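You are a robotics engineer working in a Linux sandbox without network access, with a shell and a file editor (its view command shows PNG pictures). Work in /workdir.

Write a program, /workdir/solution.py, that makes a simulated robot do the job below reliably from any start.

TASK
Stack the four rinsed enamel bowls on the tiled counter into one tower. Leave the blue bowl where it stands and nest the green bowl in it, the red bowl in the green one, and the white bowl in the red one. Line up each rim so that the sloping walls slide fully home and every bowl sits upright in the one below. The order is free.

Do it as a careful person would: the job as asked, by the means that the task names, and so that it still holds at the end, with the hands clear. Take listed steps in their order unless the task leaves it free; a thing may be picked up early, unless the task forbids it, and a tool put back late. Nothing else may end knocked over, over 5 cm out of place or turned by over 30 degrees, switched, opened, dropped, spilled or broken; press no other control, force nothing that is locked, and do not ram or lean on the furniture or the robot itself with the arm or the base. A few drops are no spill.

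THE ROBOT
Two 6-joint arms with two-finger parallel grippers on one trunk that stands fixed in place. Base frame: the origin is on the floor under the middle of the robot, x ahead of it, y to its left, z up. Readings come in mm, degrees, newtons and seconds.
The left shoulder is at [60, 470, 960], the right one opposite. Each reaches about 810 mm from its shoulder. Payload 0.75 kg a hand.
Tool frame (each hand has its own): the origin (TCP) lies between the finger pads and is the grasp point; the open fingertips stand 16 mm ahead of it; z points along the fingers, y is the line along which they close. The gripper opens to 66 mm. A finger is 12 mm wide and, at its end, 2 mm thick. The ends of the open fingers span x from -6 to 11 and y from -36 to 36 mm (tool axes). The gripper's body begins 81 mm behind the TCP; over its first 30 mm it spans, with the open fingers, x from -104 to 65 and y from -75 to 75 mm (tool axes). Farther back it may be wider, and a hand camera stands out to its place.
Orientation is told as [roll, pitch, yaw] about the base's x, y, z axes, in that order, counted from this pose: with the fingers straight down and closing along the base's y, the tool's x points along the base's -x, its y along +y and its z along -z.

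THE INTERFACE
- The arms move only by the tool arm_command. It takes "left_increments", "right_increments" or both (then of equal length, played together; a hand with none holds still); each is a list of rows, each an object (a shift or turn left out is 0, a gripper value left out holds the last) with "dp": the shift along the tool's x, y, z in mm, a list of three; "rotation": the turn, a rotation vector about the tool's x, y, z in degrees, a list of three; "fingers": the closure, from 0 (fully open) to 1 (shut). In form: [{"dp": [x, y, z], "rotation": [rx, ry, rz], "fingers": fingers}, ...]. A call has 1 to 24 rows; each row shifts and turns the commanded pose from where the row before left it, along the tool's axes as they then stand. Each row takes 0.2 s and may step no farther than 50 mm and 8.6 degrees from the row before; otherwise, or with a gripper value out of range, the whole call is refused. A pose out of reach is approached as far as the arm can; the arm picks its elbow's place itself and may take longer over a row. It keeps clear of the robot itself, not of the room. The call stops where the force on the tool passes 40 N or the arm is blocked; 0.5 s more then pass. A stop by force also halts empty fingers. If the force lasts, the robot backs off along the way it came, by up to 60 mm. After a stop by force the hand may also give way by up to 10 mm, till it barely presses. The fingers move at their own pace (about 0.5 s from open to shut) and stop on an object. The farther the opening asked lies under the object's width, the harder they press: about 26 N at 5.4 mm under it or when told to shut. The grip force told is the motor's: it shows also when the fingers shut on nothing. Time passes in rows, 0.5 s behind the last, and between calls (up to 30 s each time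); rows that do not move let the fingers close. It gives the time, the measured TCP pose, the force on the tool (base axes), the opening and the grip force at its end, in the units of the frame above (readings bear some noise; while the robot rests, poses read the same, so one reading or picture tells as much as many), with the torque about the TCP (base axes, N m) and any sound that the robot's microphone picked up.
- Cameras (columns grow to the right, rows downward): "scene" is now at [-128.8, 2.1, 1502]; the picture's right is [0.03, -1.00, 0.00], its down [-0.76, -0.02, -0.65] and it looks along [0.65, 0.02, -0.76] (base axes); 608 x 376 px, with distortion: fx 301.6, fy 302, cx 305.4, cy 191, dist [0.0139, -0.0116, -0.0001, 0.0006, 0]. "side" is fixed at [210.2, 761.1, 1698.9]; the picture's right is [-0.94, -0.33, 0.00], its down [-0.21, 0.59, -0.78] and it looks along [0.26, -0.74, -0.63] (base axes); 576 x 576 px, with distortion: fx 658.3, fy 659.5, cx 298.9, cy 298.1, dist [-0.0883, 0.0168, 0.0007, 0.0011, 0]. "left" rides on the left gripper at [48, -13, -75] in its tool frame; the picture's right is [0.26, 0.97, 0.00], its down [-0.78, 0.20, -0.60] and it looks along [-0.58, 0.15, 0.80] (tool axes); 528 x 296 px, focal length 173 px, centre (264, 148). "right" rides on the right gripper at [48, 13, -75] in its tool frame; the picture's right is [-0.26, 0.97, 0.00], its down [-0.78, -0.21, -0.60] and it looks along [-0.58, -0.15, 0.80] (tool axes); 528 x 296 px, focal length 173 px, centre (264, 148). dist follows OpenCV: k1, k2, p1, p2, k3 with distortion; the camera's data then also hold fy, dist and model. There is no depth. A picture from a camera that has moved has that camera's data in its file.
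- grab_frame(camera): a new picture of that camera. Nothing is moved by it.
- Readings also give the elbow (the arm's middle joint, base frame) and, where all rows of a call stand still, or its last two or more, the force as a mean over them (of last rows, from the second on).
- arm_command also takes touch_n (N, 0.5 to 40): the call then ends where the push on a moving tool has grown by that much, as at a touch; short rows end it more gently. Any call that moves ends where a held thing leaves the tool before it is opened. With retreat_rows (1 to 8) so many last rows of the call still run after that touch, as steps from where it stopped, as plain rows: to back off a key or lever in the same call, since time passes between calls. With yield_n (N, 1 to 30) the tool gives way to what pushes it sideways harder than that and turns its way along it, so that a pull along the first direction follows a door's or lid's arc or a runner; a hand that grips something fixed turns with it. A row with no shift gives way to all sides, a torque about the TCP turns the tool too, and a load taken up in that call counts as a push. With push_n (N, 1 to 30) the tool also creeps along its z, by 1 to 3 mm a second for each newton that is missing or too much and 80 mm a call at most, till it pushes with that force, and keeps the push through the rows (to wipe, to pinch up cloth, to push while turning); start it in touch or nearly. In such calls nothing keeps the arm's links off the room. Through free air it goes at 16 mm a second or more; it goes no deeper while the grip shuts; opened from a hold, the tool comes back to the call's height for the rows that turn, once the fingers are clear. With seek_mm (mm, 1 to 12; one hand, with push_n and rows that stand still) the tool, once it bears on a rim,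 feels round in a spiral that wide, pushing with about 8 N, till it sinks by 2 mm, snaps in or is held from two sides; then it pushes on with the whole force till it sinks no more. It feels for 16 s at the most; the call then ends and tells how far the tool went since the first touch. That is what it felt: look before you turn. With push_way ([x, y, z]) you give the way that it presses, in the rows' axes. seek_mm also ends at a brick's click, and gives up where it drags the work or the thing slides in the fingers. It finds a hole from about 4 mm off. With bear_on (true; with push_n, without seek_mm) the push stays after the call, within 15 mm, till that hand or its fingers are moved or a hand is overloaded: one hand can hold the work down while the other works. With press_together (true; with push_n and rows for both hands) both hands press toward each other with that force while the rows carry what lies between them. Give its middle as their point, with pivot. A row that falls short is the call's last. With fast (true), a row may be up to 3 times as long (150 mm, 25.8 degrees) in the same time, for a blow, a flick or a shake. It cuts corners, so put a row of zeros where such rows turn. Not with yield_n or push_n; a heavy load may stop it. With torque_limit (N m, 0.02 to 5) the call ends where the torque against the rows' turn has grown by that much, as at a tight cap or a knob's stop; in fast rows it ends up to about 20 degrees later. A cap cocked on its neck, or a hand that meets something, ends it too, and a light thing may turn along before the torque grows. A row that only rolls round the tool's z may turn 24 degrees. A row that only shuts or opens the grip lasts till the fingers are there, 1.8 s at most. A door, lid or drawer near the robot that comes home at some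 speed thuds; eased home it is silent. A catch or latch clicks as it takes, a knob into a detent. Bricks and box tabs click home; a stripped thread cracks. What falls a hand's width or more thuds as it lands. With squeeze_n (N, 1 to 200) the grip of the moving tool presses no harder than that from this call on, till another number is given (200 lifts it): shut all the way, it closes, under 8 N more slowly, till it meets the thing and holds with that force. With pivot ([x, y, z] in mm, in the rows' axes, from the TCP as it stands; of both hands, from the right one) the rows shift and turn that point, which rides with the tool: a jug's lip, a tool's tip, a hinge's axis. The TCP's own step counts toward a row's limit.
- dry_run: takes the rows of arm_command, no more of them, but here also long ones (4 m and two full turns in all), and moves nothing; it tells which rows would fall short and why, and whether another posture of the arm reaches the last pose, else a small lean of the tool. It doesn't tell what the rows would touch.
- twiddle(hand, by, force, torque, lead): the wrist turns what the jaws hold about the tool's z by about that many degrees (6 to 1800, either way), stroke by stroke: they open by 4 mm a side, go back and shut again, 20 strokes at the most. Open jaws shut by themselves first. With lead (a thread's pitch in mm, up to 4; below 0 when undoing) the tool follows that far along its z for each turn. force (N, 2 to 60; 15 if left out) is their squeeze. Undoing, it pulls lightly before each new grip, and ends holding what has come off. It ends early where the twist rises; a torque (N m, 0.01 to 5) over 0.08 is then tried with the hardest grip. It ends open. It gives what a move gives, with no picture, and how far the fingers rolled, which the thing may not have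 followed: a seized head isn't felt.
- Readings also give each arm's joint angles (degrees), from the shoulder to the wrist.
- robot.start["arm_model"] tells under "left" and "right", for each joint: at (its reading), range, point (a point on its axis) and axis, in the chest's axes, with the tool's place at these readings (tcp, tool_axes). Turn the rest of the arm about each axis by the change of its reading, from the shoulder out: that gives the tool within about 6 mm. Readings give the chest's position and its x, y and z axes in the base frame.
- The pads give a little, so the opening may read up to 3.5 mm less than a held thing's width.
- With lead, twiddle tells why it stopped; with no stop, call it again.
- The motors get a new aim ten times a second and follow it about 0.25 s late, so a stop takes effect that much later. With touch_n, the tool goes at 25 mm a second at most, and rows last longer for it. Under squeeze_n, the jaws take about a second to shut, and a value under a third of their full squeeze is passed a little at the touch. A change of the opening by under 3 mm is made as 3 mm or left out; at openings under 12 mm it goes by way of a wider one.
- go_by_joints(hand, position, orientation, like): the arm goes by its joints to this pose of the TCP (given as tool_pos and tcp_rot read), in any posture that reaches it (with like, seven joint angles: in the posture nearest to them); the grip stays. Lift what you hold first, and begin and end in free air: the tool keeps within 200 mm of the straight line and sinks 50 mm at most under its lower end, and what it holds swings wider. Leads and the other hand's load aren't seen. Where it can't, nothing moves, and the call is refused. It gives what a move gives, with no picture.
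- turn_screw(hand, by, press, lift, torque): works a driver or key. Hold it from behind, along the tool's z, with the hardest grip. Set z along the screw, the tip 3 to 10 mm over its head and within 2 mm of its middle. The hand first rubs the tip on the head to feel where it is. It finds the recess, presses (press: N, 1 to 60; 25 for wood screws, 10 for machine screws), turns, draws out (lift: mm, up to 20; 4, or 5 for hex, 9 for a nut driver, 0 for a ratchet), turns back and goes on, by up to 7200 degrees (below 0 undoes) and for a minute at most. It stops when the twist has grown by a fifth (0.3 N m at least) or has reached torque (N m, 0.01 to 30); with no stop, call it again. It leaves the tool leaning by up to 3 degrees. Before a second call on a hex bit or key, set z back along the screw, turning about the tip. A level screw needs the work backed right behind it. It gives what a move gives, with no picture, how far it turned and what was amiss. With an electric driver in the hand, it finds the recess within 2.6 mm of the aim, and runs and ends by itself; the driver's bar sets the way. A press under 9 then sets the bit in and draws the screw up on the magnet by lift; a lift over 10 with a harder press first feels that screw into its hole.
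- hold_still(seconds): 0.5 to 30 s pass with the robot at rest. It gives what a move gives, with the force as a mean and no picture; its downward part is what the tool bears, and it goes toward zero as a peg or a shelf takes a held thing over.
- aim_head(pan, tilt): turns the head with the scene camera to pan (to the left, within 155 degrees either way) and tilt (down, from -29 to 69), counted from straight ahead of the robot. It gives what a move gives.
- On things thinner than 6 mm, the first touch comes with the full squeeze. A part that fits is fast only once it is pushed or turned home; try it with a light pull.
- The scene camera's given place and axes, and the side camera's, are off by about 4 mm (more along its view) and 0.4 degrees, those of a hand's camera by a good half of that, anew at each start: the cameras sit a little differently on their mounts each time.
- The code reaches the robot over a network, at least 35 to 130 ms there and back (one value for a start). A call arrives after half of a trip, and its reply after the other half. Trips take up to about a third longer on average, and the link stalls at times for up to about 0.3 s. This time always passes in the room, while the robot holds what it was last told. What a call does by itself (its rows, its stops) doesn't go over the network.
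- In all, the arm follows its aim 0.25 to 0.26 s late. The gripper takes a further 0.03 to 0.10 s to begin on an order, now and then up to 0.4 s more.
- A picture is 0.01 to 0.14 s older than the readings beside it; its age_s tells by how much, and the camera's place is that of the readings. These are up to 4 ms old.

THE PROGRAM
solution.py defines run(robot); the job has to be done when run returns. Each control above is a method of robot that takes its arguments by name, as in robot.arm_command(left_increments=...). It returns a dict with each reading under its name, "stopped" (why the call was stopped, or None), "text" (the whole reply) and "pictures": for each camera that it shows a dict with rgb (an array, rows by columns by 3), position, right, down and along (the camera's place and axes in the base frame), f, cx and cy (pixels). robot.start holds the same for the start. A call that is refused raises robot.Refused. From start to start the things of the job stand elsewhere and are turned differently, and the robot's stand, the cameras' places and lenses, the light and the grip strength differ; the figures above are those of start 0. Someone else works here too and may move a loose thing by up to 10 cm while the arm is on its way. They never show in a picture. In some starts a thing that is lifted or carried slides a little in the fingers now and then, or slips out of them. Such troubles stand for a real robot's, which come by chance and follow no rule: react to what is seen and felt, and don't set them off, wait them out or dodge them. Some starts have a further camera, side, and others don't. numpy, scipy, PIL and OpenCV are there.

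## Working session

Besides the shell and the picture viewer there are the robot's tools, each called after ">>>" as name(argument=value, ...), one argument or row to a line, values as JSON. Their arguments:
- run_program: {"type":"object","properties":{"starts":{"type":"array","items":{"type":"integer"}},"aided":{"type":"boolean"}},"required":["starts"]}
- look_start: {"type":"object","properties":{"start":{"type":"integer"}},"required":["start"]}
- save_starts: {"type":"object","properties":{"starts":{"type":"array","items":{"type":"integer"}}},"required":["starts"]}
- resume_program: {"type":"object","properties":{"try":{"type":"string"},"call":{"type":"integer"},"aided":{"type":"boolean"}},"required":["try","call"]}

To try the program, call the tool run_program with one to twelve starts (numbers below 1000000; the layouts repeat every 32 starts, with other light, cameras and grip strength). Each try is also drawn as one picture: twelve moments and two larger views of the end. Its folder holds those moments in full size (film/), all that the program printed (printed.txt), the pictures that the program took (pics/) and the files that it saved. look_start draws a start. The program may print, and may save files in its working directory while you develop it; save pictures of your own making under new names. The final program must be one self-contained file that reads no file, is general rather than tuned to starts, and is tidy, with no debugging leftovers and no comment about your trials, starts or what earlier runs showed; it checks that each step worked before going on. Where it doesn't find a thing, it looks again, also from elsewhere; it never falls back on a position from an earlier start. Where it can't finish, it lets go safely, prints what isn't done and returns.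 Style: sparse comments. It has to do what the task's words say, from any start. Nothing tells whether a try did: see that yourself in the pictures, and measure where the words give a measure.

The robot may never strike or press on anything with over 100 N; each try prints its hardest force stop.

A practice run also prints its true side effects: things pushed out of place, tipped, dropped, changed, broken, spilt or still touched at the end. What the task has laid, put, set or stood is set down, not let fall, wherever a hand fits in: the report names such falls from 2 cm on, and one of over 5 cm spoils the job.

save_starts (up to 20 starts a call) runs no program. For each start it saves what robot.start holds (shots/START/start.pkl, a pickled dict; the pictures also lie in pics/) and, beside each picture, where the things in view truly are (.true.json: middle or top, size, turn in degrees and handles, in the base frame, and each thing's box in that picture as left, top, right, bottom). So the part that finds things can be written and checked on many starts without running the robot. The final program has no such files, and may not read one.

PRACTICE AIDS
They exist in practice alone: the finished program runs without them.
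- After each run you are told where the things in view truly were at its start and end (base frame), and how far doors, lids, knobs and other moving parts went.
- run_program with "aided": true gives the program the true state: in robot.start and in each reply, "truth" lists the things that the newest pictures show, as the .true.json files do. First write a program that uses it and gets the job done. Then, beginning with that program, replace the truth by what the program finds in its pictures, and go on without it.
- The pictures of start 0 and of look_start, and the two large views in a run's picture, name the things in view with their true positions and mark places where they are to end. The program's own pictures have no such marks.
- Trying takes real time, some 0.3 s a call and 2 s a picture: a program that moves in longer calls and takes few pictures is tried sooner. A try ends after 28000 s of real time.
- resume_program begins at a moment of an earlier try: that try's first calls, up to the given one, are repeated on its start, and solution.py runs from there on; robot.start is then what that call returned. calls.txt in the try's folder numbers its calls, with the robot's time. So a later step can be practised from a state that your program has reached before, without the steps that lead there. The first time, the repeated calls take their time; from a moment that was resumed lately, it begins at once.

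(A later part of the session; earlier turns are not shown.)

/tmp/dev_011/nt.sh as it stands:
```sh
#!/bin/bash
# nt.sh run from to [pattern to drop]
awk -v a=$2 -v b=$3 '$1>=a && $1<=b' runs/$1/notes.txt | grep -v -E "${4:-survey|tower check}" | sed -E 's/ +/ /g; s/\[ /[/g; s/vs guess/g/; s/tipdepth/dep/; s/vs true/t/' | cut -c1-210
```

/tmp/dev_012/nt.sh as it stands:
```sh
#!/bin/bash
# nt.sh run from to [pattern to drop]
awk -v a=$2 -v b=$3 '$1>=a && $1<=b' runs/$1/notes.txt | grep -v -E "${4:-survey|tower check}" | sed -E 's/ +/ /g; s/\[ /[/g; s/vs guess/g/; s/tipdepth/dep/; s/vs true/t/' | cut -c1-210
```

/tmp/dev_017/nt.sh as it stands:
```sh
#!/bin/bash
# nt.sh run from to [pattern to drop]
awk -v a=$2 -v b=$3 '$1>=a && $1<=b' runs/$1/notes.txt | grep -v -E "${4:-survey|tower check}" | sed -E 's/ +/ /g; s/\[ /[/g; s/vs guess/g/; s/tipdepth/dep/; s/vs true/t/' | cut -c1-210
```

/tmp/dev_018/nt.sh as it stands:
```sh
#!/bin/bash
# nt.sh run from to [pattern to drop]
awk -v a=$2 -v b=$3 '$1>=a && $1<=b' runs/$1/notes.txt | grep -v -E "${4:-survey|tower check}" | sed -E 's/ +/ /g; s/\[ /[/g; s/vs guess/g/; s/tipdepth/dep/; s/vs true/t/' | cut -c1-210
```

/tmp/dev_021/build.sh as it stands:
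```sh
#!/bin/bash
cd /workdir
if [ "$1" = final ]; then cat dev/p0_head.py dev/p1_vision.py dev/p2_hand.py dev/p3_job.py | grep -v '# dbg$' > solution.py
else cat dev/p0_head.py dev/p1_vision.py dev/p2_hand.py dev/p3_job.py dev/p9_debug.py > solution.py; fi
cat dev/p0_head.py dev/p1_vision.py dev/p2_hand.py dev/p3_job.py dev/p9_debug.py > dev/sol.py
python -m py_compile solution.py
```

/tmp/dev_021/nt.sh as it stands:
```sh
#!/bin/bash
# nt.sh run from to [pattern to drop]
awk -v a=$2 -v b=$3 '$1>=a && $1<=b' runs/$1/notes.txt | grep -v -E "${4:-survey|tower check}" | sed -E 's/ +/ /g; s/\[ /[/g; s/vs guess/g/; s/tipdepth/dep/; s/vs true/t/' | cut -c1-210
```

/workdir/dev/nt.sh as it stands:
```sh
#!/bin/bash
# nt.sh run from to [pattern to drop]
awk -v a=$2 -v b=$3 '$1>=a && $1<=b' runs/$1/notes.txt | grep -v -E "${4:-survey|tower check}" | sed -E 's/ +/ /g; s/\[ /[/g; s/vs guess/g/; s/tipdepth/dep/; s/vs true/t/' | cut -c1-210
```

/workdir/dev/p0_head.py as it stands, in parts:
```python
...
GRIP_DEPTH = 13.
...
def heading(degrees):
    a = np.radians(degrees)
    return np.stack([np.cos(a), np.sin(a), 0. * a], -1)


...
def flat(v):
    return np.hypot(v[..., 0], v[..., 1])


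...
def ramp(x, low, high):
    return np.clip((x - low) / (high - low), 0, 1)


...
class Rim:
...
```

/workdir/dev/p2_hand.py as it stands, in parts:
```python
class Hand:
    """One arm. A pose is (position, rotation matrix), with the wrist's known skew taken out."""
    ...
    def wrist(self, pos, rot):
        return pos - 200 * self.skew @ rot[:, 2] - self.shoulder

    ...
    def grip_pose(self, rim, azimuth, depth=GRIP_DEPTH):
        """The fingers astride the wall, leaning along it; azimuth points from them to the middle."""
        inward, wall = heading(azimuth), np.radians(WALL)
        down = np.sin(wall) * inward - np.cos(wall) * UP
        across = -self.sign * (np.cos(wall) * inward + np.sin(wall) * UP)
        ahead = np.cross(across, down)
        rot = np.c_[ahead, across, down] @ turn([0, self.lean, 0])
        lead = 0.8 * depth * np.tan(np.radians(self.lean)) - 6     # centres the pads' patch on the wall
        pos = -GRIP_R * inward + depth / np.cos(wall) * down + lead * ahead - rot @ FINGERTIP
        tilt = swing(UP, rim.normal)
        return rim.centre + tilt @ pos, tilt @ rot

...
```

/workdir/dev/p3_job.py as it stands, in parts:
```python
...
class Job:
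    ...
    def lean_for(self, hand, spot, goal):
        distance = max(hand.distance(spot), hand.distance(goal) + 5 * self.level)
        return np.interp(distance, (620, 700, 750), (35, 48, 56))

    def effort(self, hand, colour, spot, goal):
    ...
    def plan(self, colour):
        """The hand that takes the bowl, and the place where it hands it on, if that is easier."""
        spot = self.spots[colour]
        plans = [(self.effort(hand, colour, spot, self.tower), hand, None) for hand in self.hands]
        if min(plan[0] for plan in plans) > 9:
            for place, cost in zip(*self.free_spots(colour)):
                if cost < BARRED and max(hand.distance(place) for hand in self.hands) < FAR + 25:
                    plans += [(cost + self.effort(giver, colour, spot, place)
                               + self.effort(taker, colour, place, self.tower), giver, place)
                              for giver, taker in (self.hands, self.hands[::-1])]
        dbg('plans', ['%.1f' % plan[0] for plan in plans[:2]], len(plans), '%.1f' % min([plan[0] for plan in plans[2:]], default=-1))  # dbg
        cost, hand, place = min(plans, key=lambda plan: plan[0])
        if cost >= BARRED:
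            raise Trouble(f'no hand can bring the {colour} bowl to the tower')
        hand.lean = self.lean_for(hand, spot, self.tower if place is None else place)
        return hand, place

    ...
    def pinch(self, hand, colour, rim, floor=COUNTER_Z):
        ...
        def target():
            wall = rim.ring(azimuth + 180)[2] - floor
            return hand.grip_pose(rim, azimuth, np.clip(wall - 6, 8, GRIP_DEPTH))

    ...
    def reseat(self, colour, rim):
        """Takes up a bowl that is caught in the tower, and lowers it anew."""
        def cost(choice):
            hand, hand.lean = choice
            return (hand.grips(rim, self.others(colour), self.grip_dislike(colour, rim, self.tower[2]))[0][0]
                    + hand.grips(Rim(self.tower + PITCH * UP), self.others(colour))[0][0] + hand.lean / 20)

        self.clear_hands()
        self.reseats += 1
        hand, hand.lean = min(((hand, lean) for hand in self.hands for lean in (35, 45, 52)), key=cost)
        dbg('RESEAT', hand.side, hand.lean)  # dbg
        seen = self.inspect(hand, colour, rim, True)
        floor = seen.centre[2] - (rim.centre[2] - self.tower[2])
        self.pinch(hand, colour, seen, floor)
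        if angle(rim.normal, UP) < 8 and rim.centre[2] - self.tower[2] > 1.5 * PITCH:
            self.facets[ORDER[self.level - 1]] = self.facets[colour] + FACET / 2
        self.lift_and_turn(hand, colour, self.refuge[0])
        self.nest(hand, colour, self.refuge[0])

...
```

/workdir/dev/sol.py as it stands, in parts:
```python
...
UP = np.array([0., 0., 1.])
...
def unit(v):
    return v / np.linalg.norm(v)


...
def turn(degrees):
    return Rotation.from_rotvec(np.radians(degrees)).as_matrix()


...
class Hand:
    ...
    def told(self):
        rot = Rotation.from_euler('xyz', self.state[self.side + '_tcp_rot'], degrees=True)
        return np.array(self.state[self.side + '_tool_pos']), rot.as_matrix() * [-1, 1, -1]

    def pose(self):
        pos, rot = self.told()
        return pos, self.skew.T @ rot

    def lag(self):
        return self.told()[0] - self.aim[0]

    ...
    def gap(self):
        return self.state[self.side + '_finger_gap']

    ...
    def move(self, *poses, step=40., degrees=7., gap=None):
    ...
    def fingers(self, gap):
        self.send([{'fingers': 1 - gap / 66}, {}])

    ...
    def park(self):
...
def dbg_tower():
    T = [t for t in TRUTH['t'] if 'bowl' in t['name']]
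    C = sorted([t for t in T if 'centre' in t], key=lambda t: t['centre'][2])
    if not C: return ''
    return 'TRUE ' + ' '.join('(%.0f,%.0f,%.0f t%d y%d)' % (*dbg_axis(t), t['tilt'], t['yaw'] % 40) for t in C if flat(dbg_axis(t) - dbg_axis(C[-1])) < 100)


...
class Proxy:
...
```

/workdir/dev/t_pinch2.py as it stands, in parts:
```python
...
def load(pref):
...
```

```bash
cd /workdir && for r in runs/018_* runs/019_* runs/02[0-2]_*; do n=$(grep -c "slid in" $r/notes.txt); m=$(grep -c "left the tool" $r/notes.txt); [ $((n+m)) -gt 0 ] && echo "$r slid $n out $m"; done; ls -d runs/018_* runs/019_* runs/02[01]_* | wc -l; dev/nt.sh 022_start115 128 192
```

```text
runs/018_start21 slid 2 out 1
runs/019_start35 slid 0 out 1
runs/020_start64 slid 0 out 1
runs/020_start70 slid 0 out 1
runs/021_start77 slid 1 out 0
runs/022_start109 slid 1 out 0
runs/022_start113 slid 1 out 0
runs/022_start114 slid 0 out 1
runs/022_start115 slid 1 out 1
runs/022_start98 slid 2 out 2
38
129.3 plans ['1000.0', '8.2'] 2 -1.0
129.3 PLAN red left lean 55 dist 735 relay None front 438.0
133.5 look 30 green g [-5.8 -2.2 3.3] n [-0.5 3.8] sup 78 dep -57.5 gap 66.0 | t [3.3 3.9 2.3] tilt 2 yaw 38.0
137.6 look 31 red g [-11.1 1.6 -7. ] n [2.3 -2.1] sup 62 dep -56.5 gap 40.0 | t [0.9 11.3 -7. ] tilt 0 yaw 35.0
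139.6 look 32 red g [-1.2 0.7 1.2] n [-0.4 0.7] sup 63 dep 6.9 gap 40.0 | t [2.5 9.5 -2.8] tilt 0 yaw 35.0
140.8 grip red az -65 miss [2.2 -0.1 -0.5] d 405 J [-69.4 35.2 -70.2]
142.0 pinch gap 8.0
147.0 look 33 red g [1.8 2.6 -3.5] n [0.1 -0.4] sup 76 dep -51.6 gap 40.0 | t [1.3 10.3 -7.2] tilt 0 yaw 39.0
148.9 look 34 red g [-0.5 0.7 1.4] n [-0. 0.5] sup 65 dep 4.7 gap 40.0 | t [0.9 10.4 -5.4] tilt 0 yaw 39.0
150.0 grip red az -41 miss [0.3 -2.3 -0.1] d 449 J [-60.7 62.9 -59.9]
151.2 pinch gap 3.0
152.4 look 35 red g [0.6 -1.6 -5.5] n [4.3 -2.8] sup 45 dep 10.4 gap 3.0 | t [2.3 7.3 -3.6] tilt 5 yaw 39.0
154.7 look 37 red g [0.5 -0.6 -6. ] n [-0.4 -4. ] sup 40 dep 7.6 gap 3.0 | t [0.8 7.2 -1.7] tilt 5 yaw 20.0
156.5 look 38 red g [0.3 0.4 -0.8] n [1.4 -2.4] sup 45 dep 6.6 gap 3.0 | t [2.8 6.6 -2.1] tilt 2 yaw 20.0
156.5 TROUBLE the red bowl slid in the fingers
159.0 stage 45 lag [-0. -0.4 1.2] off [0. -0.3 45.9] [1.7, -2.3, 5.3] d 493 J [-54. 54.7 -76.4]
160.2 stage 18 lag [1. 0.5 1.2] off [1.3 1. 19.2] [3.7, -0.9, 5.5] d 491 J [-55.2 54.6 -75.5]
161.6 stage 2 lag [2.6 1.2 11.4] off [1.5 0.6 0.9] [1.3, -2.1, 11.4] d 483 J [-58.5 52.4 -71. ]
161.6 set down lag [2.6 1.2 11.4] 0.9344276054154079
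170.1 plans ['1000.0', '7.7'] 2 -1.0
170.1 PLAN red left lean 55 dist 735 relay None front 438.0
174.3 look 40 green g [-5.3 -2.8 5.1] n [-0.5 3.6] sup 77 dep -55.0 gap 66.0 | t [3.8 3.4 4.1] tilt 2 yaw 38.0
178.2 look 41 red g [-11.3 1.2 -7.9] n [2.5 -1.8] sup 62 dep -55.4 gap 40.0 | t [0.6 11.1 -7.9] tilt 0 yaw 19.0
180.2 look 42 red g [-1. 0.2 1.1] n [-0.4 0.5] sup 61 dep 6.7 gap 40.0 | t [2.6 9.1 -3.8] tilt 0 yaw 19.0
181.4 grip red az -61 miss [1.2 0.5 -0.4] d 486 J [-59.9 53.9 -72. ]
182.6 pinch gap 3.2
183.6 look 43 red g [0.2 1.5 -2.1] n [3. -4.] sup 47 dep 14.5 gap 3.0 | t [5.4 6.5 -4.3] tilt 5 yaw 18.0
185.9 STOP [570.4 216.9 1070.8] 0.0 25.3 [4.8, -3.4, 1.8]
185.9 TROUBLE stopped in row 3 (left hand): the held thing left the tool; the commanded pose is now the measured one
```

```bash
cd /workdir && cat > dev/t_reach2.py <<'EOF'
import numpy as np,sys
sys.path.insert(0,'dev'); from sol import *
class R: start={s+k:v for s in('left','right') for k,v in(('_tcp_rot',[0,0,0]),('_tool_pos',[0,0,0]))}
h=Hand(R,'right')
for z in (996,1026,1110):
  print('rim z',z)
  for lean in (35,40,44,47,50,53,56):
    h.lean=lean; out=[]
    for n in (1,10,20):
        best=0
        for d in np.arange(600,800,2.):
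            c=h.shoulder+d*heading(42); c[2]=z
            ok=sum(np.linalg.norm(h.wrist(*h.grip_pose(Rim(c),az)))<=570 for az in 42+np.arange(-10,91,2.))
            if ok>=n: best=d
            else: break
        out.append(best)
    print('   lean',lean,'reach for window 0/20/40:',out)
EOF
python dev/t_reach2.py; python - <<'EOF'
import sys; sys.path.insert(0,'/workdir/dev')
import os; os.chdir('/workdir')
from t_pinch2 import *
R=[r for r in load(['013','014','015','016','017','018','019','020','021']) if not r['tower']]
for lo,hi in ((35,38),(38,42),(42,45),(45,47),(47,49),(49,51),(51,53),(53,55),(55,57)):
    S=[r for r in R if lo<=r['lean']<hi]
    if S: print(lo,hi,len(S),'ok %.2f'%np.mean([r['gap']<4.2 for r in S]), 'ok<3.6 %.2f'%np.mean([r['gap']<3.65 for r in S]))
EOF
```

```text
rim z 996
   lean 35 reach for window 0/20/40: [np.float64(694.0), np.float64(692.0), np.float64(682.0)]
   lean 40 reach for window 0/20/40: [np.float64(706.0), np.float64(704.0), np.float64(694.0)]
   lean 44 reach for window 0/20/40: [np.float64(716.0), np.float64(714.0), np.float64(704.0)]
   lean 47 reach for window 0/20/40: [np.float64(724.0), np.float64(720.0), np.float64(710.0)]
   lean 50 reach for window 0/20/40: [np.float64(730.0), np.float64(728.0), np.float64(716.0)]
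   lean 53 reach for window 0/20/40: [np.float64(738.0), np.float64(734.0), np.float64(722.0)]
   lean 56 reach for window 0/20/40: [np.float64(742.0), np.float64(740.0), np.float64(728.0)]
rim z 1026
   lean 35 reach for window 0/20/40: [np.float64(682.0), np.float64(680.0), np.float64(670.0)]
   lean 40 reach for window 0/20/40: [np.float64(696.0), np.float64(692.0), np.float64(682.0)]
   lean 44 reach for window 0/20/40: [np.float64(706.0), np.float64(704.0), np.float64(694.0)]
   lean 47 reach for window 0/20/40: [np.float64(714.0), np.float64(710.0), np.float64(700.0)]
   lean 50 reach for window 0/20/40: [np.float64(722.0), np.float64(718.0), np.float64(706.0)]
   lean 53 reach for window 0/20/40: [np.float64(728.0), np.float64(724.0), np.float64(714.0)]
   lean 56 reach for window 0/20/40: [np.float64(734.0), np.float64(732.0), np.float64(720.0)]
rim z 1110
   lean 35 reach for window 0/20/40: [np.float64(636.0), np.float64(634.0), np.float64(624.0)]
   lean 40 reach for window 0/20/40: [np.float64(652.0), np.float64(650.0), np.float64(640.0)]
   lean 44 reach for window 0/20/40: [np.float64(666.0), np.float64(662.0), np.float64(652.0)]
   lean 47 reach for window 0/20/40: [np.float64(674.0), np.float64(672.0), np.float64(660.0)]
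   lean 50 reach for window 0/20/40: [np.float64(684.0), np.float64(680.0), np.float64(668.0)]
   lean 53 reach for window 0/20/40: [np.float64(692.0), np.float64(688.0), np.float64(678.0)]
   lean 56 reach for window 0/20/40: [np.float64(700.0), np.float64(696.0), np.float64(686.0)]
35 38 61 ok 0.62 ok<3.6 0.56
38 42 49 ok 0.59 ok<3.6 0.55
42 45 42 ok 0.67 ok<3.6 0.52
45 47 53 ok 0.70 ok<3.6 0.60
47 49 30 ok 0.67 ok<3.6 0.50
49 51 53 ok 0.72 ok<3.6 0.60
51 53 56 ok 0.41 ok<3.6 0.34
53 55 50 ok 0.18 ok<3.6 0.10
55 57 38 ok 0.21 ok<3.6 0.13
```

```bash
cd /workdir && cat > dev/ed.py <<'EOF'
def sub(path, old, new):
    s = open(path).read()
    assert s.count(old) == 1, (path, old, s.count(old))
    open(path, 'w').write(s.replace(old, new))
H, P1, P2, P3 = 'dev/p0_head.py', 'dev/p1_vision.py', 'dev/p2_hand.py', 'dev/p3_job.py'
EOF
python - <<'EOF'
import sys; sys.path.insert(0,'dev')
from ed import *
sub(P2, "        lead = 0.8 * depth * np.tan(np.radians(self.lean)) - 6     # centres the pads' patch on the wall\n", "")
sub(P2, "down + lead * ahead", "down + 5 * ahead")
sub(P3, '''        distance = max(hand.distance(spot), hand.distance(goal) + 5 * self.level)
        return np.interp(distance, (620, 700, 750), (35, 48, 56))
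''', '''        """Leaning adds reach, but beyond 50 degrees the fingers hardly fit on a flat."""
        distance = max(hand.distance(spot), hand.distance(goal) + 5 * self.level)
        return np.interp(distance, (620, 700, 745, 760), (35, 48, 50, 56))
''')
sub(P3, "np.clip(wall - 6, 8, GRIP_DEPTH))", "np.clip(wall - 6, 8, GRIP_DEPTH - 2 * ramp(hand.lean, 50, 56)))")
sub(P3, "(35, 45, 52)", "(35, 43, 50)")
sub(P3, "for plan in plans) > 9:", "for plan in plans) > 6:")
EOF
dev/build.sh; python dev/t_plan.py | grep -E '\['; dev/sm.sh 022 | grep -E "==|GAUGE|SEAT" | cut -c1-170 | head -120
```

```text
0 428.0 [505.  12.] g:r656(1) | r:l639(1) | w:r656(2)
1 438.0 [594. -34.] g:r689(1) | r:l734 [1000.0, 7.6] 16 11.0 | w:r689(2)
2 430.0 [617.  25.] g:r563 [11.4, 1000.0] 34 4.3 -> (46,-90) r182 0.5s | g:l713(1) | r:l713(1) | w:r563 [12.3, 1000.0] 42 5.3 -> (46,-90) r182 0.6s | w:l713(1)
3 382.0 [560.   1.] g:r687(1) | r:l685(2) | w:r687(2)
4 380.0 [532.   0.] g:r666(1) | r:l666(1) | w:r666(2)
5 434.0 [606.  30.] g:r560 [9.6, 1000.0] 22 6.4 -> (46,-100) r181 0.3s | g:l701(3) | r:l701(1) | w:r560 [10.7, 1000.0] 22 7.2 -> (46,-100) r181 0.3s | w:l701(3)
6 476.0 [635.  29.] g:r762 [17.2, 1000.0] 6 23.9 | r:l725(4) | w:r762 [17.4, 1000.0] 6 23.9
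7 330.0 [484.  16.] g:r645(1) | r:l621(1) | w:r645(2)
8 436.0 [492.  28.] g:r659(1) | r:l618(1) | w:r659(2)
9 378.0 [560. -40.] g:r659(1) | r:l714(1) | w:r659(2)
10 336.0 [463.  -6.] g:r615(1) | r:l623(1) | w:r615(2)
11 440.0 [495.  16.] g:r652(1) | r:l629(1) | w:r652(2)
12 474.0 [560.   7.] g:r691(1) | r:l682(2) | w:r691(2)
13 420.0 [631.  85.] g:r588 [1000.0, 1000.0] 150 1.1 -> (62,-60) r208 1.5s | g:l688(0) | r:l688(2) | w:r588 [1000.0, 1000.0] 150 2.2 -> (62,-60) r208 1.4s | w:l688(0)
14 328.0 [469.  73.] g:r680(3) | r:l570(1) | w:r680(2)
15 328.0 [529.  51.] g:r701(1) | r:l629(1) | w:r701(2)
16 380.0 [542. -10.] g:r666(1) | r:l680(2) | w:r666(2)
17 436.0 [641.  76.] g:r600 [1000.0, 1000.0] 102 1.1 -> (62,-60) r197 1.0s | g:l702(0) | r:l702(2) | w:r600 [1000.0, 1000.0] 102 1.9 -> (62,-60) r197 1.0s | w:l702(0)
18 432.0 [571.  49.] g:r729(6) | r:l662(1) | w:r729 [6.7, 1000.0] 22 14.1
19 434.0 [609. -14.] g:r714(1) | r:l731 [1000.0, 7.0] 20 8.2 | w:r714(2)
20 330.0 [521.  40.] g:r688(2) | r:l631(1) | w:r688(3)
21 338.0 [512.  40.] g:r681(1) | r:l624(1) | w:r681(2)
22 486.0 [657.  60.] g:r619 [1000.0, 1000.0] 16 10.1 -> (46,-70) r180 0.1s | g:l724 [1000.0, 6.5] 16 10.0 | r:l724(5) | w:r619 [1000.0, 1000.0] 16 10.5 -> (46,-70) r180 0.1s | w:l724 [1000.0, 6.3] 16 9.8
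23 424.0 [577.  17.] g:r711(1) | r:l687(1) | w:r711(2)
== runs/022_start101  pinches: 8.0 8.4 3.6 8.4 4.0 NS 7.1 8.8 5.0 4.2 9.0 7.3 3.6 
 54.3 SEAT green az 102 [1.4 -2.7 16.8] tilt 6.1 [-3.4 -5. ] give [-1.7 -1.9]  TRUE (605,30,982 t2 y35) (605,29,1011 t5 y22)
 62.9 SEAT green az 84 [4.6 -1.7 11.2] tilt 12.7 [-9. -8.9] give [-1.6 -1. ]  TRUE (608,28,981 t0 y39) (611,34,1006 t13 y4)
 69.7 SEAT green az 84 [2.4 0.5 8.5] tilt 11.0 [-9.4 -5.5] give [-2. -1.2]  TRUE (606,32,981 t1 y2) (609,34,1003 t11 y3)
 76.6 SEAT green az 84 [2.8 -1.8 7.6] tilt 9.5 [-7.4 -5.9] give [-2. -1.]  TRUE (607,30,981 t1 y3) (609,32,1002 t9 y3)
 89.8 GAUGE green 20 rise 3.2 tilt 4.2 [-4. -1.] TRUE (605,3,981 t0 y2) (606,3,998 t4 y3)
131.5 SEAT red az -111 [0.9 -1.3 5.7] tilt 2.1 [-1.2 1.7] give [-0.5 1.6]  TRUE (596,3,981 t0 y9) (597,3,997 t2 y9) (597,3,1015 t5 y9)
144.3 GAUGE red 35 rise -5.1 tilt 2.1 [2.1 -0.1] TRUE (596,3,981 t0 y9) (597,3,997 t1 y9) (597,3,1013 t3 y9)
253.5 SEAT white az 91 [1.7 -4.5 3.2] tilt 2.4 [-2.2 -0.9] give [-1.6 -0.5]  TRUE (595,3,981 t0 y11) (595,3,996 t0 y11) (595,3,1011 t1 y11) (597,2,1029 t4 y11)
266.2 GAUGE white 64 rise 1.0 tilt 2.8 [-1.9 -2. ] TRUE (594,2,981 t0 y12) (595,2,996 t0 y12) (595,3,1011 t1 y12) (596,2,1029 t4 y12)
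== runs/022_start109  pinches: 7.1 4.3 3.2 3.2 3.2 3.2 3.2 3.2 
 77.3 SEAT green az -80 [-0.1 -0.3 -0.1] tilt 2.0 [-0.5 1.9] give [-0.1 1.1]  TRUE (626,84,981 t0 y38) (626,83,996 t0 y38)
 89.6 GAUGE green 23 rise -0.5 tilt 2.2 [-0.5 2.1] TRUE (626,85,981 t0 y38) (626,84,996 t0 y38)
120.4 SEAT red az -80 [0.3 -1.5 -0.2] tilt 0.4 [0.3 0.2] give [-0.7 0.9]  TRUE (619,85,981 t0 y39) (619,85,996 t0 y39) (620,85,1011 t0 y39)
132.7 GAUGE red 36 rise 0.5 tilt 0.8 [0.4 -0.7] TRUE (619,85,981 t0 y38) (619,85,996 t0 y38) (619,85,1011 t0 y38)
216.4 SEAT white az -80 [-0.5 0.6 -0. ] tilt 0.9 [0.3 0.8] give [-0.5 1.2]  TRUE (612,86,981 t0 y38) (612,86,996 t0 y38) (613,86,1011 t0 y38) (612,87,1026 t0 y38)
228.5 GAUGE white 61 rise 1.4 tilt 1.0 [0.8 0.6] TRUE (612,86,981 t0 y38) (612,86,996 t0 y38) (613,86,1011 t0 y38) (612,87,1026 t0 y38)
== runs/022_start113  pinches: 3.2 3.2 6.8 4.0 3.2 3.2 3.2 
 60.5 SEAT green az -83 [-0.7 -0.8 2.5] tilt 1.1 [-0.5 0.9] give [-0.9 0.9]  TRUE (641,73,981 t0 y38) (641,74,996 t0 y38)
 73.0 GAUGE green 18 rise -0.6 tilt 2.3 [-0.8 2.1] TRUE (641,73,981 t0 y38) (641,74,996 t0 y38)
140.9 SEAT red az -83 [3.3 2.5 3.7] tilt 1.1 [0.9 -0.6] give [-0.7 1. ]  TRUE (642,78,981 t0 y38) (643,78,996 t0 y38) (642,78,1011 t1 y38)
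153.5 GAUGE red 39 rise 1.2 tilt 0.7 [0.7 -0.3] TRUE (642,78,981 t0 y38) (643,78,996 t0 y38) (642,78,1011 t1 y38)
211.6 SEAT white az -82 [0.8 -2.1 3.5] tilt 1.5 [-1.4 -0.5] give [-0.9 1. ]  TRUE (646,76,981 t1 y38) (646,76,996 t1 y38) (646,76,1011 t1 y38) (646,76,1027 t1 y38)
224.0 GAUGE white 58 rise 1.4 tilt 0.4 [-0.1 -0.4] TRUE (646,76,981 t0 y38) (647,76,996 t0 y38) (647,76,1011 t0 y38) (647,76,1026 t0 y38)
== runs/022_start114  pinches: 9.4 4.2 4.3 9.6 3.9 4.2 3.2 6.5 3.1 3.2 3.1 
 77.9 SEAT green az 101 [5.5 -1.2 16.5] tilt 2.0 [0.4 -1.9] give [-1.6 -2.1]  TRUE (574,49,981 t0 y9) (574,49,1010 t2 y23)
 86.6 SEAT green az 117 [1.5 1.6 16.2] tilt 2.8 [-0.4 -2.7] give [-0.9 -2.3]  TRUE (571,51,981 t1 y11) (571,52,1010 t2 y39)
 95.7 SEAT green az 89 [0.2 1.1 2.7] tilt 1.4 [-0.3 -1.4] give [-0.9 -0.9]  TRUE (568,51,981 t1 y12) (569,52,996 t1 y12)
108.9 GAUGE green 24 rise 0.1 tilt 1.9 [0.2 -1.9] TRUE (568,51,981 t0 y12) (569,52,996 t0 y12)
149.8 SEAT red az -71 [2.4 3.6 2. ] tilt 1.8 [-0.2 -1.8] give [-1.6 -0.3]  TRUE (568,57,981 t0 y9) (569,57,996 t0 y9) (568,58,1012 t1 y9)
163.6 GAUGE red 39 rise 1.6 tilt 2.1 [0.1 -2.1] TRUE (568,57,981 t0 y9) (568,58,996 t0 y9) (568,58,1012 t1 y9)
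258.6 SEAT white az -71 [2.9 0.7 2.3] tilt 0.4 [0.1 -0.4] give [-1.5 1.2]  TRUE (570,56,981 t0 y8) (571,56,996 t0 y8) (570,56,1011 t0 y8) (570,56,1027 t1 y8)
271.1 GAUGE white 66 rise 0.9 tilt 1.1 [0.5 0.9] TRUE (570,56,981 t0 y8) (571,56,996 t0 y8) (570,56,1011 t0 y8) (570,56,1027 t1 y8)
== runs/022_start115  pinches: 8.5 4.0 3.5 8.0 3.0 3.2 8.5 10.2 3.0 4.2 6.0 9.0 5.8 4.5 9.2 5.8 3.2 
 41.7 SEAT green az 88 [6.2 -2.2 15.5] tilt 5.2 [-2.2 -4.7] give [-2.6 -1.3]  TRUE (614,-15,981 t0 y30) (614,-13,1011 t5 y7)
 50.3 SEAT green az 108 [1.1 -1.1 13.6] tilt 4.1 [1. -4.] give [-2.1 -1.3]  TRUE (606,-12,981 t0 y38) (605,-11,1007 t3 y30)
 63.7 GAUGE green 16 rise 9.4 tilt 3.1 [0.4 -3.1] TRUE (607,-11,981 t0 y35) (606,-10,1005 t2 y29)
 67.8 RESEAT right 52
 87.0 SEAT green az 88 [7.9 -1.4 14.5] tilt 5.7 [-5.4 -1.6] give [-2.7 -1.4]  TRUE (615,-15,981 t0 y34) (617,-14,1010 t6 y7)
 95.5 SEAT green az 108 [4.2 0.2 19.2] tilt 3.9 [-3.8 -0.7] give [-3. -1.5]  TRUE (610,-12,981 t0 y10) (611,-12,1011 t4 y27)
104.2 SEAT green az 78 [4.1 -1.3 5.3] tilt 3.1 [-2. -2.4] give [-1.8 -0.6]  TRUE (610,-14,982 t2 y0) (611,-14,1002 t3 y37)
111.0 SEAT green az 78 [2. -0.7 2.2] tilt 2.5 [-2.5 -0.1] give [-2.2 0. ]  TRUE (609,-13,982 t2 y38) (609,-15,1000 t3 y37)
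124.2 GAUGE green 28 rise 1.4 tilt 1.8 [-1.6 -0.9] TRUE (609,-14,981 t0 y38) (609,-14,997 t2 y38)
239.0 SEAT red az -87 [1.4 -1.3 -1.5] tilt 1.5 [0.2 -1.5] give [-0.8 0.3]  TRUE (604,-11,981 t1 y34) (603,-11,997 t1 y34) (603,-11,1013 t2 y34)
252.0 GAUGE red 61 rise -0.8 tilt 2.9 [1.1 -2.7] TRUE (603,-10,981 t0 y34) (603,-10,996 t0 y34) (603,-10,1011 t0 y34)
357.7 SEAT white az 111 [1.2 -1.1 4.4] tilt 1.8 [0.7 -1.7] give [-1.5 -1. ]  TRUE (601,-11,981 t0 y30) (600,-11,996 t0 y30) (601,-11,1011 t0 y30) (601,-10,1027 t1 y30)
371.5 GAUGE white 90 rise 1.0 tilt 0.8 [0. -0.8] TRUE (601,-11,981 t0 y31) (601,-11,996 t0 y31) (601,-11,1011 t0 y31) (601,-11,1026 t0 y31)
== runs/022_start118  pinches: 6.2 3.1 5.1 7.4 8.6 3.9 8.6 4.3 9.4 7.0 5.9 9.8 6.2 8.2 9.8 4.3 9.8 9.0 3.9 6.2 3.1 7.0 7.0 9.8 8.2 7.0 9.8 4.3 9.8 9.4 4.3 8.2 8.6 5.1 9.4
 89.0 SEAT green az -94 [4.1 -0.3 6. ] tilt 2.7 [-2.1 1.7] give [-1.2 1.5]  TRUE (661,59,982 t2 y30) (661,59,1000 t2 y31)
101.5 GAUGE green 26 rise 0.9 tilt 1.4 [-1. 0.9] TRUE (660,58,981 t0 y29) (660,58,996 t0 y29)
254.3 SEAT red az -93 [2.2 2.8 9.7] tilt 2.6 [-2.6 0. ] give [-1.4 1. ]  TRUE (660,62,983 t4 y28) (659,62,998 t4 y28) (660,65,1017 t3 y29)
266.4 GAUGE red 67 rise 3.5 tilt 1.1 [0.6 -0.9] TRUE (659,63,981 t0 y31) (659,62,996 t0 y31) (659,62,1011 t0 y31)
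708.1 SEAT white az -93 [1.5 -0.2 4.2] tilt 2.9 [-1.8 2.3] give [-0.6 1.8]  TRUE (659,63,981 t0 y33) (660,62,996 t0 y33) (659,62,1011 t0 y33) (659,62,1028 t3 y33)
720.3 GAUGE white 169 rise 3.4 tilt 1.4 [0.7 1.2] TRUE (659,63,981 t0 y32) (659,63,996 t0 y32) (659,62,1011 t0 y32) (659,63,1027 t1 y32)
== runs/022_start134  pinches: 8.8 7.0 9.1 7.3 4.4 5.7 8.6 8.6 5.7 3.6 4.4 9.1 9.1 5.5 9.4 9.6 3.9 6.0 3.4 
121.1 SEAT green az 100 [-9.8 -7.7 13.2] tilt 17.4 [-13.7 -10.3] give [-1.2 -2. ]  TRUE (623,19,981 t0 y22) (629,25,1007 t17 y23)
127.9 SEAT green az 100 [-14.7 -11.7 11.5] tilt 13.6 [-10.5 -8.5] give [-1.2 -2.6]  TRUE (623,19,984 t5 y21) (625,20,1006 t14 y23)
134.4 SEAT green az 100 [-15.1 -9.3 11.6] tilt 13.5 [-10.5 -8.2] give [-1.1 -2.3]  TRUE (622,20,983 t4 y22) (624,22,1006 t13 y23)
147.2 GAUGE green 34 rise 0.7 tilt 3.8 [-3.1 -2.1] TRUE (627,-2,981 t0 y18) (628,-2,998 t3 y18)
241.4 SEAT red az -100 [4. 0.7 4.7] tilt 2.0 [-1.9 0.5] give [-1.2 1. ]  TRUE (626,0,981 t0 y22) (626,-0,997 t2 y22) (627,1,1015 t5 y22)
254.9 GAUGE red 61 rise 1.8 tilt 0.4 [0.4 0. ] TRUE (626,0,981 t0 y22) (627,-0,997 t2 y21) (627,-0,1013 t3 y21)
296.5 SEAT white az 99 [1.2 0.2 11.3] tilt 8.0 [-6.5 -4.5] give [-1.3 -2. ]  TRUE (623,0,981 t1 y22) (623,-0,997 t2 y22) (623,-0,1013 t3 y22) (625,0,1034 t11 y22)
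303.1 SEAT white az 99 [-0.6 -2.3 10.9] tilt 7.4 [-5.5 -5. ] give [-1.4 -2.4]  TRUE (621,-1,982 t2 y21) (621,-1,998 t3 y21) (622,-1,1014 t4 y22) (624,-2,1033 t10 y21)
309.7 SEAT white az 99 [0. -0.1 11.6] tilt 8.2 [-6.5 -4.9] give [-1.2 -2.7]  TRUE (622,2,982 t2 y22) (622,1,998 t3 y22) (623,1,1013 t4 y22) (625,1,1034 t11 y22)
322.6 GAUGE white 78 rise 4.0 tilt 3.5 [-2.4 -2.6] TRUE (622,3,981 t0 y23) (622,4,996 t0 y23) (623,4,1012 t1 y23) (624,4,1030 t6 y23)
== runs/022_start97  pinches: 7.3 3.3 3.3 5.1 8.6 3.7 
 43.0 SEAT green az 86 [1.7 1. 2.9] tilt 0.6 [0.1 -0.6] give [-1. -1.2]  TRUE (594,-33,981 t1 y5) (593,-34,997 t0 y5)
 55.8 GAUGE green 13 rise 0.7 tilt 0.8 [-0.5 -0.6] TRUE (594,-33,981 t0 y5) (593,-33,996 t1 y5)
 88.0 SEAT red az -110 [1.6 -1. 2.9] tilt 3.4 [0.7 3.3] give [-0.4 1.4]  TRUE (591,-30,981 t1 y11) (590,-31,996 t1 y11) (591,-32,1014 t3 y11)
 95.0 SEAT red az -110 [-2.1 -0.7 0.4] tilt 0.5 [0.2 0.4] give [-0.2 1.4]  TRUE (587,-29,981 t0 y11) (587,-30,996 t0 y11) (587,-30,1011 t0 y11)
108.1 GAUGE red 27 rise 0.5 tilt 1.4 [1.3 -0.4] TRUE (587,-29,981 t0 y11) (586,-30,996 t0 y11) (587,-30,1011 t0 y11)
160.5 SEAT white az 90 [2.5 -0.7 6.1] tilt 0.6 [-0.4 0.4] give [-1.4 -1.1]  TRUE (592,-29,982 t2 y10) (592,-30,997 t2 y10) (593,-31,1012 t2 y10) (592,-31,1028 t2 y10)
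173.2 GAUGE white 44 rise 1.4 tilt 0.4 [-0.1 -0.4] TRUE (592,-29,981 t0 y10) (592,-30,996 t0 y10) (592,-30,1011 t0 y10) (592,-30,1026 t0 y10)
== runs/022_start98  pinches: 6.6 3.1 4.3 5.1 9.0 7.4 3.1 3.9 3.5 3.1 7.0 4.3 9.0 8.6 4.3 6.6 9.4 7.4 3.9 5.9 6.6 9.4 7.4 3.5 9.4 5.5 3.5 
103.6 SEAT green az -91 [4. 0.7 1.6] tilt 0.7 [-0.6 -0.4] give [-1.6 0.3]  TRUE (618,25,981 t0 y31) (618,26,997 t1 y31)
116.4 GAUGE green 28 rise 0.0 tilt 1.5 [-0.8 1.3] TRUE (618,26,981 t0 y31) (618,27,996 t1 y31)
172.8 SEAT red az -90 [4.5 2.2 6. ] tilt 2.1 [-1.9 -0.9] give [-1.6 0.7]  TRUE (619,28,982 t2 y30) (619,29,997 t2 y30) (619,30,1015 t3 y30)
185.4 GAUGE red 47 rise 2.3 tilt 1.0 [0.7 -0.7] TRUE (619,28,981 t0 y30) (619,28,996 t0 y30) (619,28,1012 t1 y30)
434.7 SEAT white az -92 [2.6 0.5 4.2] tilt 2.0 [-1.6 -1.1] give [-1.3 1.1]  TRUE (623,32,981 t0 y30) (623,32,996 t0 y30) (623,32,1011 t0 y30) (624,34,1029 t2 y31)
447.4 GAUGE white 110 rise 4.0 tilt 1.9 [-0.3 -1.9] TRUE (623,32,981 t0 y30) (623,32,996 t0 y30) (622,32,1011 t0 y30) (624,33,1028 t2 y30)
```

```bash
cd /workdir && grep -n -E "^ *(5[0-9]|6[0-9])\b" runs/022_start101/calls.txt | cut -c1-260 | head -24; dev/nt.sh 022_start101 74 92; ls runs/022_start101/film
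```

```text
50:50 64.9 s arm_command
51:51 66.3 s arm_command
52:52 69.7 s arm_command
53:53 69.8 s grab_frame
54:54 71.9 s arm_command
55:55 73.1 s arm_command
56:56 76.6 s arm_command
57:57 76.7 s grab_frame
58:58 77.8 s arm_command
59:59 79.0 s arm_command
60:60 80.4 s arm_command
61:61 84.4 s arm_command
62:62 85.5 s aim_head
63:63 85.6 s grab_frame
64:64 89.8 s arm_command
65:65 89.9 s grab_frame
66:66 93.9 s arm_command
67:67 95.0 s aim_head
68:68 95.1 s grab_frame
69:69 99.0 s arm_command
 76.6 stage 2 lag [4.4 -1.8 17.6] off [2.6 -2. 7.9] [-0.2, -2.3, 11.7] d 569 J [-53.4 45.8 -92.3]
 76.6 look 18 green g [0.2 0.1 -0.3] n [-7.4 -5.9] sup 65 dep 12.4 gap 3.1 | t [-0.7 -7.5 -5.8] tilt 9 yaw 3.0
 76.6 SEAT green az 84 [2.8 -1.8 7.6] tilt 9.5 [-7.4 -5.9] give [-2. -1.] lag [4.4 -1.8 17.6] [-0.2, -2.3, 11.7] TRUE (607,30,981 t1 y3) (609,32,1002 t9 y3)
 89.8 look 20 green g [-11.6 -1.9 3.2] n [-4. -1.] sup 76 dep -45.3 gap 65.9 | t [-0.5 -3.7 -6.2] tilt 4 yaw 3.0
 89.8 GAUGE green 20 rise 3.2 tilt 4.2 [-4. -1.] TRUE (605,3,981 t0 y2) (606,3,998 t4 y3)
00_0s.png
01_20s.png
02_42s.png
03_60s.png
04_84s.png
05_101s.png
06_119s.png
07_140s.png
08_167s.png
09_208s.png
10_239s.png
11_270s.png
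```

```bash
cd /workdir && cat > dev/x2.py <<'EOF'


def run(robot):
    r = Proxy(robot); hand = Hand(r, 'right')
    pos, rot = hand.told(); hand.aim = pos - np.array([4.4, -1.8, 17.6]), turn([-1., 2., 0]) @ rot
    def tell(what):
        r.grab_frame(camera='right'); print(what, hand.told()[0], 'lag', hand.lag(), 'gap', hand.gap(), 'd %.0f' % np.linalg.norm(hand.wrist(*hand.pose())), dbg_tower())
    tell('start')
    pos, rot = hand.pose(); hand.move((pos + UP, rot)); tell('relax')
    hand.fingers(40); tell('open')
    pos, rot = hand.pose()
    for k in (1, 2, 3, 4):
        hand.move((pos + 15 * k * unit(UP - rot[2, 1] * rot[:, 1]), rot), step=16); tell('up')
    hand.park(); tell('park')
EOF
cat dev/sol.py dev/x2.py > solution.py
```

```text
(no output)
```

>>> resume_program(
  try="022_start101",
  call=57,
  aided=true,
)

```text
start 101: the program ran to its end; ended at 87 s after 15 calls; force stops 0; side effects: none; picture: runs/023_start101/film.png
truly, at the start (base frame, mm): enamel bowl middle [523.0, -218.0, 951.0], turned -180.0 degrees; enamel bowl top [606.0, 30.0, 924.0], turned -83.0 degrees; enamel bowl middle [674.0, 258.0, 951.0], turned 2.0 degrees; enamel bowl top [525.0, -218.0, 924.0], turned -180.0 degrees; enamel bowl middle [543.0, -451.0, 951.0], turned -44.0 degrees; enamel bowl top [672.0, 258.0, 924.0], turned 2.0 degrees; pink dish cloth middle [387.0, -734.0, 921.0], its own corners [[283.0, -636.0, 921.0], [287.0, -833.0, 921.0], [486.0, -829.0, 921.0], [481.0, -632.0, 921.0]], 100% lying open; enamel bowl middle [606.0, 28.0, 951.0], turned -83.0 degrees
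truly, at the end (base frame, mm): enamel bowl middle [604.0, 2.0, 968.0], turned -159.0 degrees; enamel bowl top [605.0, 3.0, 924.0], turned -79.0 degrees; enamel bowl middle [674.0, 258.0, 951.0], turned 2.0 degrees; enamel bowl top [608.0, 3.0, 942.0], turned -159.0 degrees; enamel bowl middle [543.0, -451.0, 951.0], turned -44.0 degrees; enamel bowl top [672.0, 258.0, 924.0], turned 2.0 degrees; pink dish cloth middle [387.0, -734.0, 921.0], its own corners [[283.0, -636.0, 921.0], [287.0, -833.0, 921.0], [486.0, -829.0, 921.0], [481.0, -632.0, 921.0]], 100% lying open; stove oven dial middle [390.0, 657.0, 833.0], turned to 0.0 degrees (shut 0.0, open 260.0); stove front right knob middle [391.0, 814.0, 833.0], turned to 0.0 degrees (shut 0.0, open 160.0)
truly, parts that move: stove oven dial turns from 0 (shut) to 260 (open) degrees: 0 at the start, 0 to 0 on the way, 0 at the end; stove front right knob turns from 0 (shut) to 160 (open) degrees: 0 at the start, 0 to 0 on the way, 0 at the end; left hot plate heat dial turns from 210 (shut) to 0 (open) degrees: 210 at the start, 210 to 210 on the way, 210 at the end; blender speed dial turns from 0 (shut) to 110 (open) degrees: 0 at the start, 0 to 0 on the way, 0 at the end; right hot plate heat dial turns from 210 (shut) to 0 (open) degrees: 210 at the start, 210 to 210 on the way, 210 at the end; dish cabinet left drawer slides from 0 (shut) to 312 (open) mm: 0 at the start, 0 to 0 on the way, 0 at the end; dish cabinet right drawer slides from 0 (shut) to 312 (open) mm: 0 at the start, 0 to 0 on the way, 0 at the end
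start [603.1 -41.5 988.4] lag [ 4.4 -1.8 17.6] gap 3.1 d 569 TRUE (607,30,981 t1 y3) (609,32,1002 t9 y3)
relax [602.9 -41.1 988.7] lag [-0.2  0.4 -0.7] gap 3.1 d 569 TRUE (607,30,981 t1 y3) (609,33,1002 t9 y3)
open [602.9 -40.4 989.4] lag [-0.2  1.1  0. ] gap 39.7 d 570 TRUE (608,17,986 t9 y1) (609,16,1008 t13 y1)
up [602.3 -41.7 988.8] lag [ -0.3   3.1 -14.9] gap 39.3 d 569 TRUE (607,16,986 t9 y0) (609,15,1008 t13 y1)
up [601.1 -44.4 990.2] lag [ -1.    4.8 -27.9] gap 39.7 d 569 TRUE (605,12,985 t7 y1) (607,12,1007 t11 y2)
up [601.3 -50.3 995.6] lag [  0.1   3.9 -36.8] gap 39.9 d 569 TRUE (605,3,981 t0 y1) (606,3,999 t5 y2)
up [ 601.4  -56.2 1010.1] lag [  1.5   3.4 -36.7] gap 40.1 d 569 TRUE (605,3,981 t0 y1) (606,3,998 t4 y1)
park [ 278.4 -544.1 1153.5] lag [2.8 1.8 0.9] gap 40.1 d 408 TRUE (606,3,998 t4 y1)
```

```bash
cd /workdir && sed -i 's/hand.fingers(40); tell/hand.fingers(17); tell/; s/pos + 15 \* k \* unit(UP - rot\[2, 1\] \* rot\[:, 1\])/pos + k \/ 4 * (55 * UP - 28 * rot[:, 2])/; s/step=16/step=22/' dev/x2.py && cat dev/sol.py dev/x2.py > solution.py && tail -8 solution.py
```

```text
        r.grab_frame(camera='right'); print(what, hand.told()[0], 'lag', hand.lag(), 'gap', hand.gap(), 'd %.0f' % np.linalg.norm(hand.wrist(*hand.pose())), dbg_tower())
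    tell('start')
    pos, rot = hand.pose(); hand.move((pos + UP, rot)); tell('relax')
    hand.fingers(17); tell('open')
    pos, rot = hand.pose()
    for k in (1, 2, 3, 4):
        hand.move((pos + k / 4 * (55 * UP - 28 * rot[:, 2]), rot), step=22); tell('up')
    hand.park(); tell('park')
```

>>> resume_program(
  try="022_start101",
  call=57,
  aided=true,
)

```text
start 101: the program ran to its end; ended at 87 s after 15 calls; force stops 0; side effects: none; picture: runs/024_start101/film.png
truly, at the start (base frame, mm): enamel bowl middle [523.0, -218.0, 951.0], turned -180.0 degrees; enamel bowl top [606.0, 30.0, 924.0], turned -83.0 degrees; enamel bowl middle [674.0, 258.0, 951.0], turned 2.0 degrees; enamel bowl top [525.0, -218.0, 924.0], turned -180.0 degrees; enamel bowl middle [543.0, -451.0, 951.0], turned -44.0 degrees; enamel bowl top [672.0, 258.0, 924.0], turned 2.0 degrees; pink dish cloth middle [387.0, -734.0, 921.0], its own corners [[283.0, -636.0, 921.0], [287.0, -833.0, 921.0], [486.0, -829.0, 921.0], [481.0, -632.0, 921.0]], 100% lying open; enamel bowl middle [606.0, 28.0, 951.0], turned -83.0 degrees
truly, at the end (base frame, mm): enamel bowl middle [600.0, 21.0, 966.0], turned -162.0 degrees; enamel bowl top [602.0, 22.0, 924.0], turned -82.0 degrees; enamel bowl middle [674.0, 258.0, 951.0], turned 2.0 degrees; enamel bowl top [602.0, 22.0, 939.0], turned -162.0 degrees; enamel bowl middle [543.0, -451.0, 951.0], turned -44.0 degrees; enamel bowl top [672.0, 258.0, 924.0], turned 2.0 degrees; pink dish cloth middle [387.0, -734.0, 921.0], its own corners [[283.0, -636.0, 921.0], [287.0, -833.0, 921.0], [486.0, -829.0, 921.0], [481.0, -632.0, 921.0]], 100% lying open; stove oven dial middle [390.0, 657.0, 833.0],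 turned to 0.0 degrees (shut 0.0, open 260.0); stove front right knob middle [391.0, 814.0, 833.0], turned to 0.0 degrees (shut 0.0, open 160.0)
truly, parts that move: left hot plate heat dial turns from 210 (shut) to 0 (open) degrees: 210 at the start, 210 to 210 on the way, 210 at the end; blender speed dial turns from 0 (shut) to 110 (open) degrees: 0 at the start, 0 to 0 on the way, 0 at the end; stove oven dial turns from 0 (shut) to 260 (open) degrees: 0 at the start, 0 to 0 on the way, 0 at the end; right hot plate heat dial turns from 210 (shut) to 0 (open) degrees: 210 at the start, 210 to 210 on the way, 210 at the end; dish cabinet left drawer slides from 0 (shut) to 312 (open) mm: 0 at the start, 0 to 0 on the way, 0 at the end; dish cabinet right drawer slides from 0 (shut) to 312 (open) mm: 0 at the start, 0 to 0 on the way, 0 at the end; stove front right knob turns from 0 (shut) to 160 (open) degrees: 0 at the start, 0 to 0 on the way, 0 at the end
start [603.1 -41.5 988.4] lag [ 4.4 -1.8 17.6] gap 3.1 d 569 TRUE (607,30,981 t1 y3) (609,32,1002 t9 y3)
relax [602.9 -41.1 988.7] lag [-0.2  0.4 -0.7] gap 3.1 d 569 TRUE (607,30,981 t1 y3) (609,33,1002 t9 y3)
open [603.2 -41.4 988.4] lag [ 0.1  0.1 -1. ] gap 16.8 d 569 TRUE (607,25,984 t5 y2) (609,25,1005 t9 y3)
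up [601.2 -43.3 988.1] lag [  4.   -1.3 -17.6] gap 16.6 d 569 TRUE (608,23,984 t5 y0) (610,24,1005 t10 y1)
up [594.1 -43.3 990.8] lag [  2.9  -0.7 -32.2] gap 16.8 d 569 TRUE (602,20,981 t0 y38) (605,22,1001 t6 y0)
up [588.5 -45.3 999.5] lag [  3.7  -1.7 -40.8] gap 17.2 d 568 TRUE (602,20,981 t0 y37) (602,20,998 t3 y38)
up [ 581.3  -44.9 1018.5] lag [  3.7   0.7 -39. ] gap 17.0 d 569 TRUE (603,22,981 t0 y38) (602,22,996 t0 y38)
park [ 277.5 -544.7 1152.7] lag [1.9 1.2 0.1] gap 17.0 d 408 TRUE (602,22,996 t0 y38)
```

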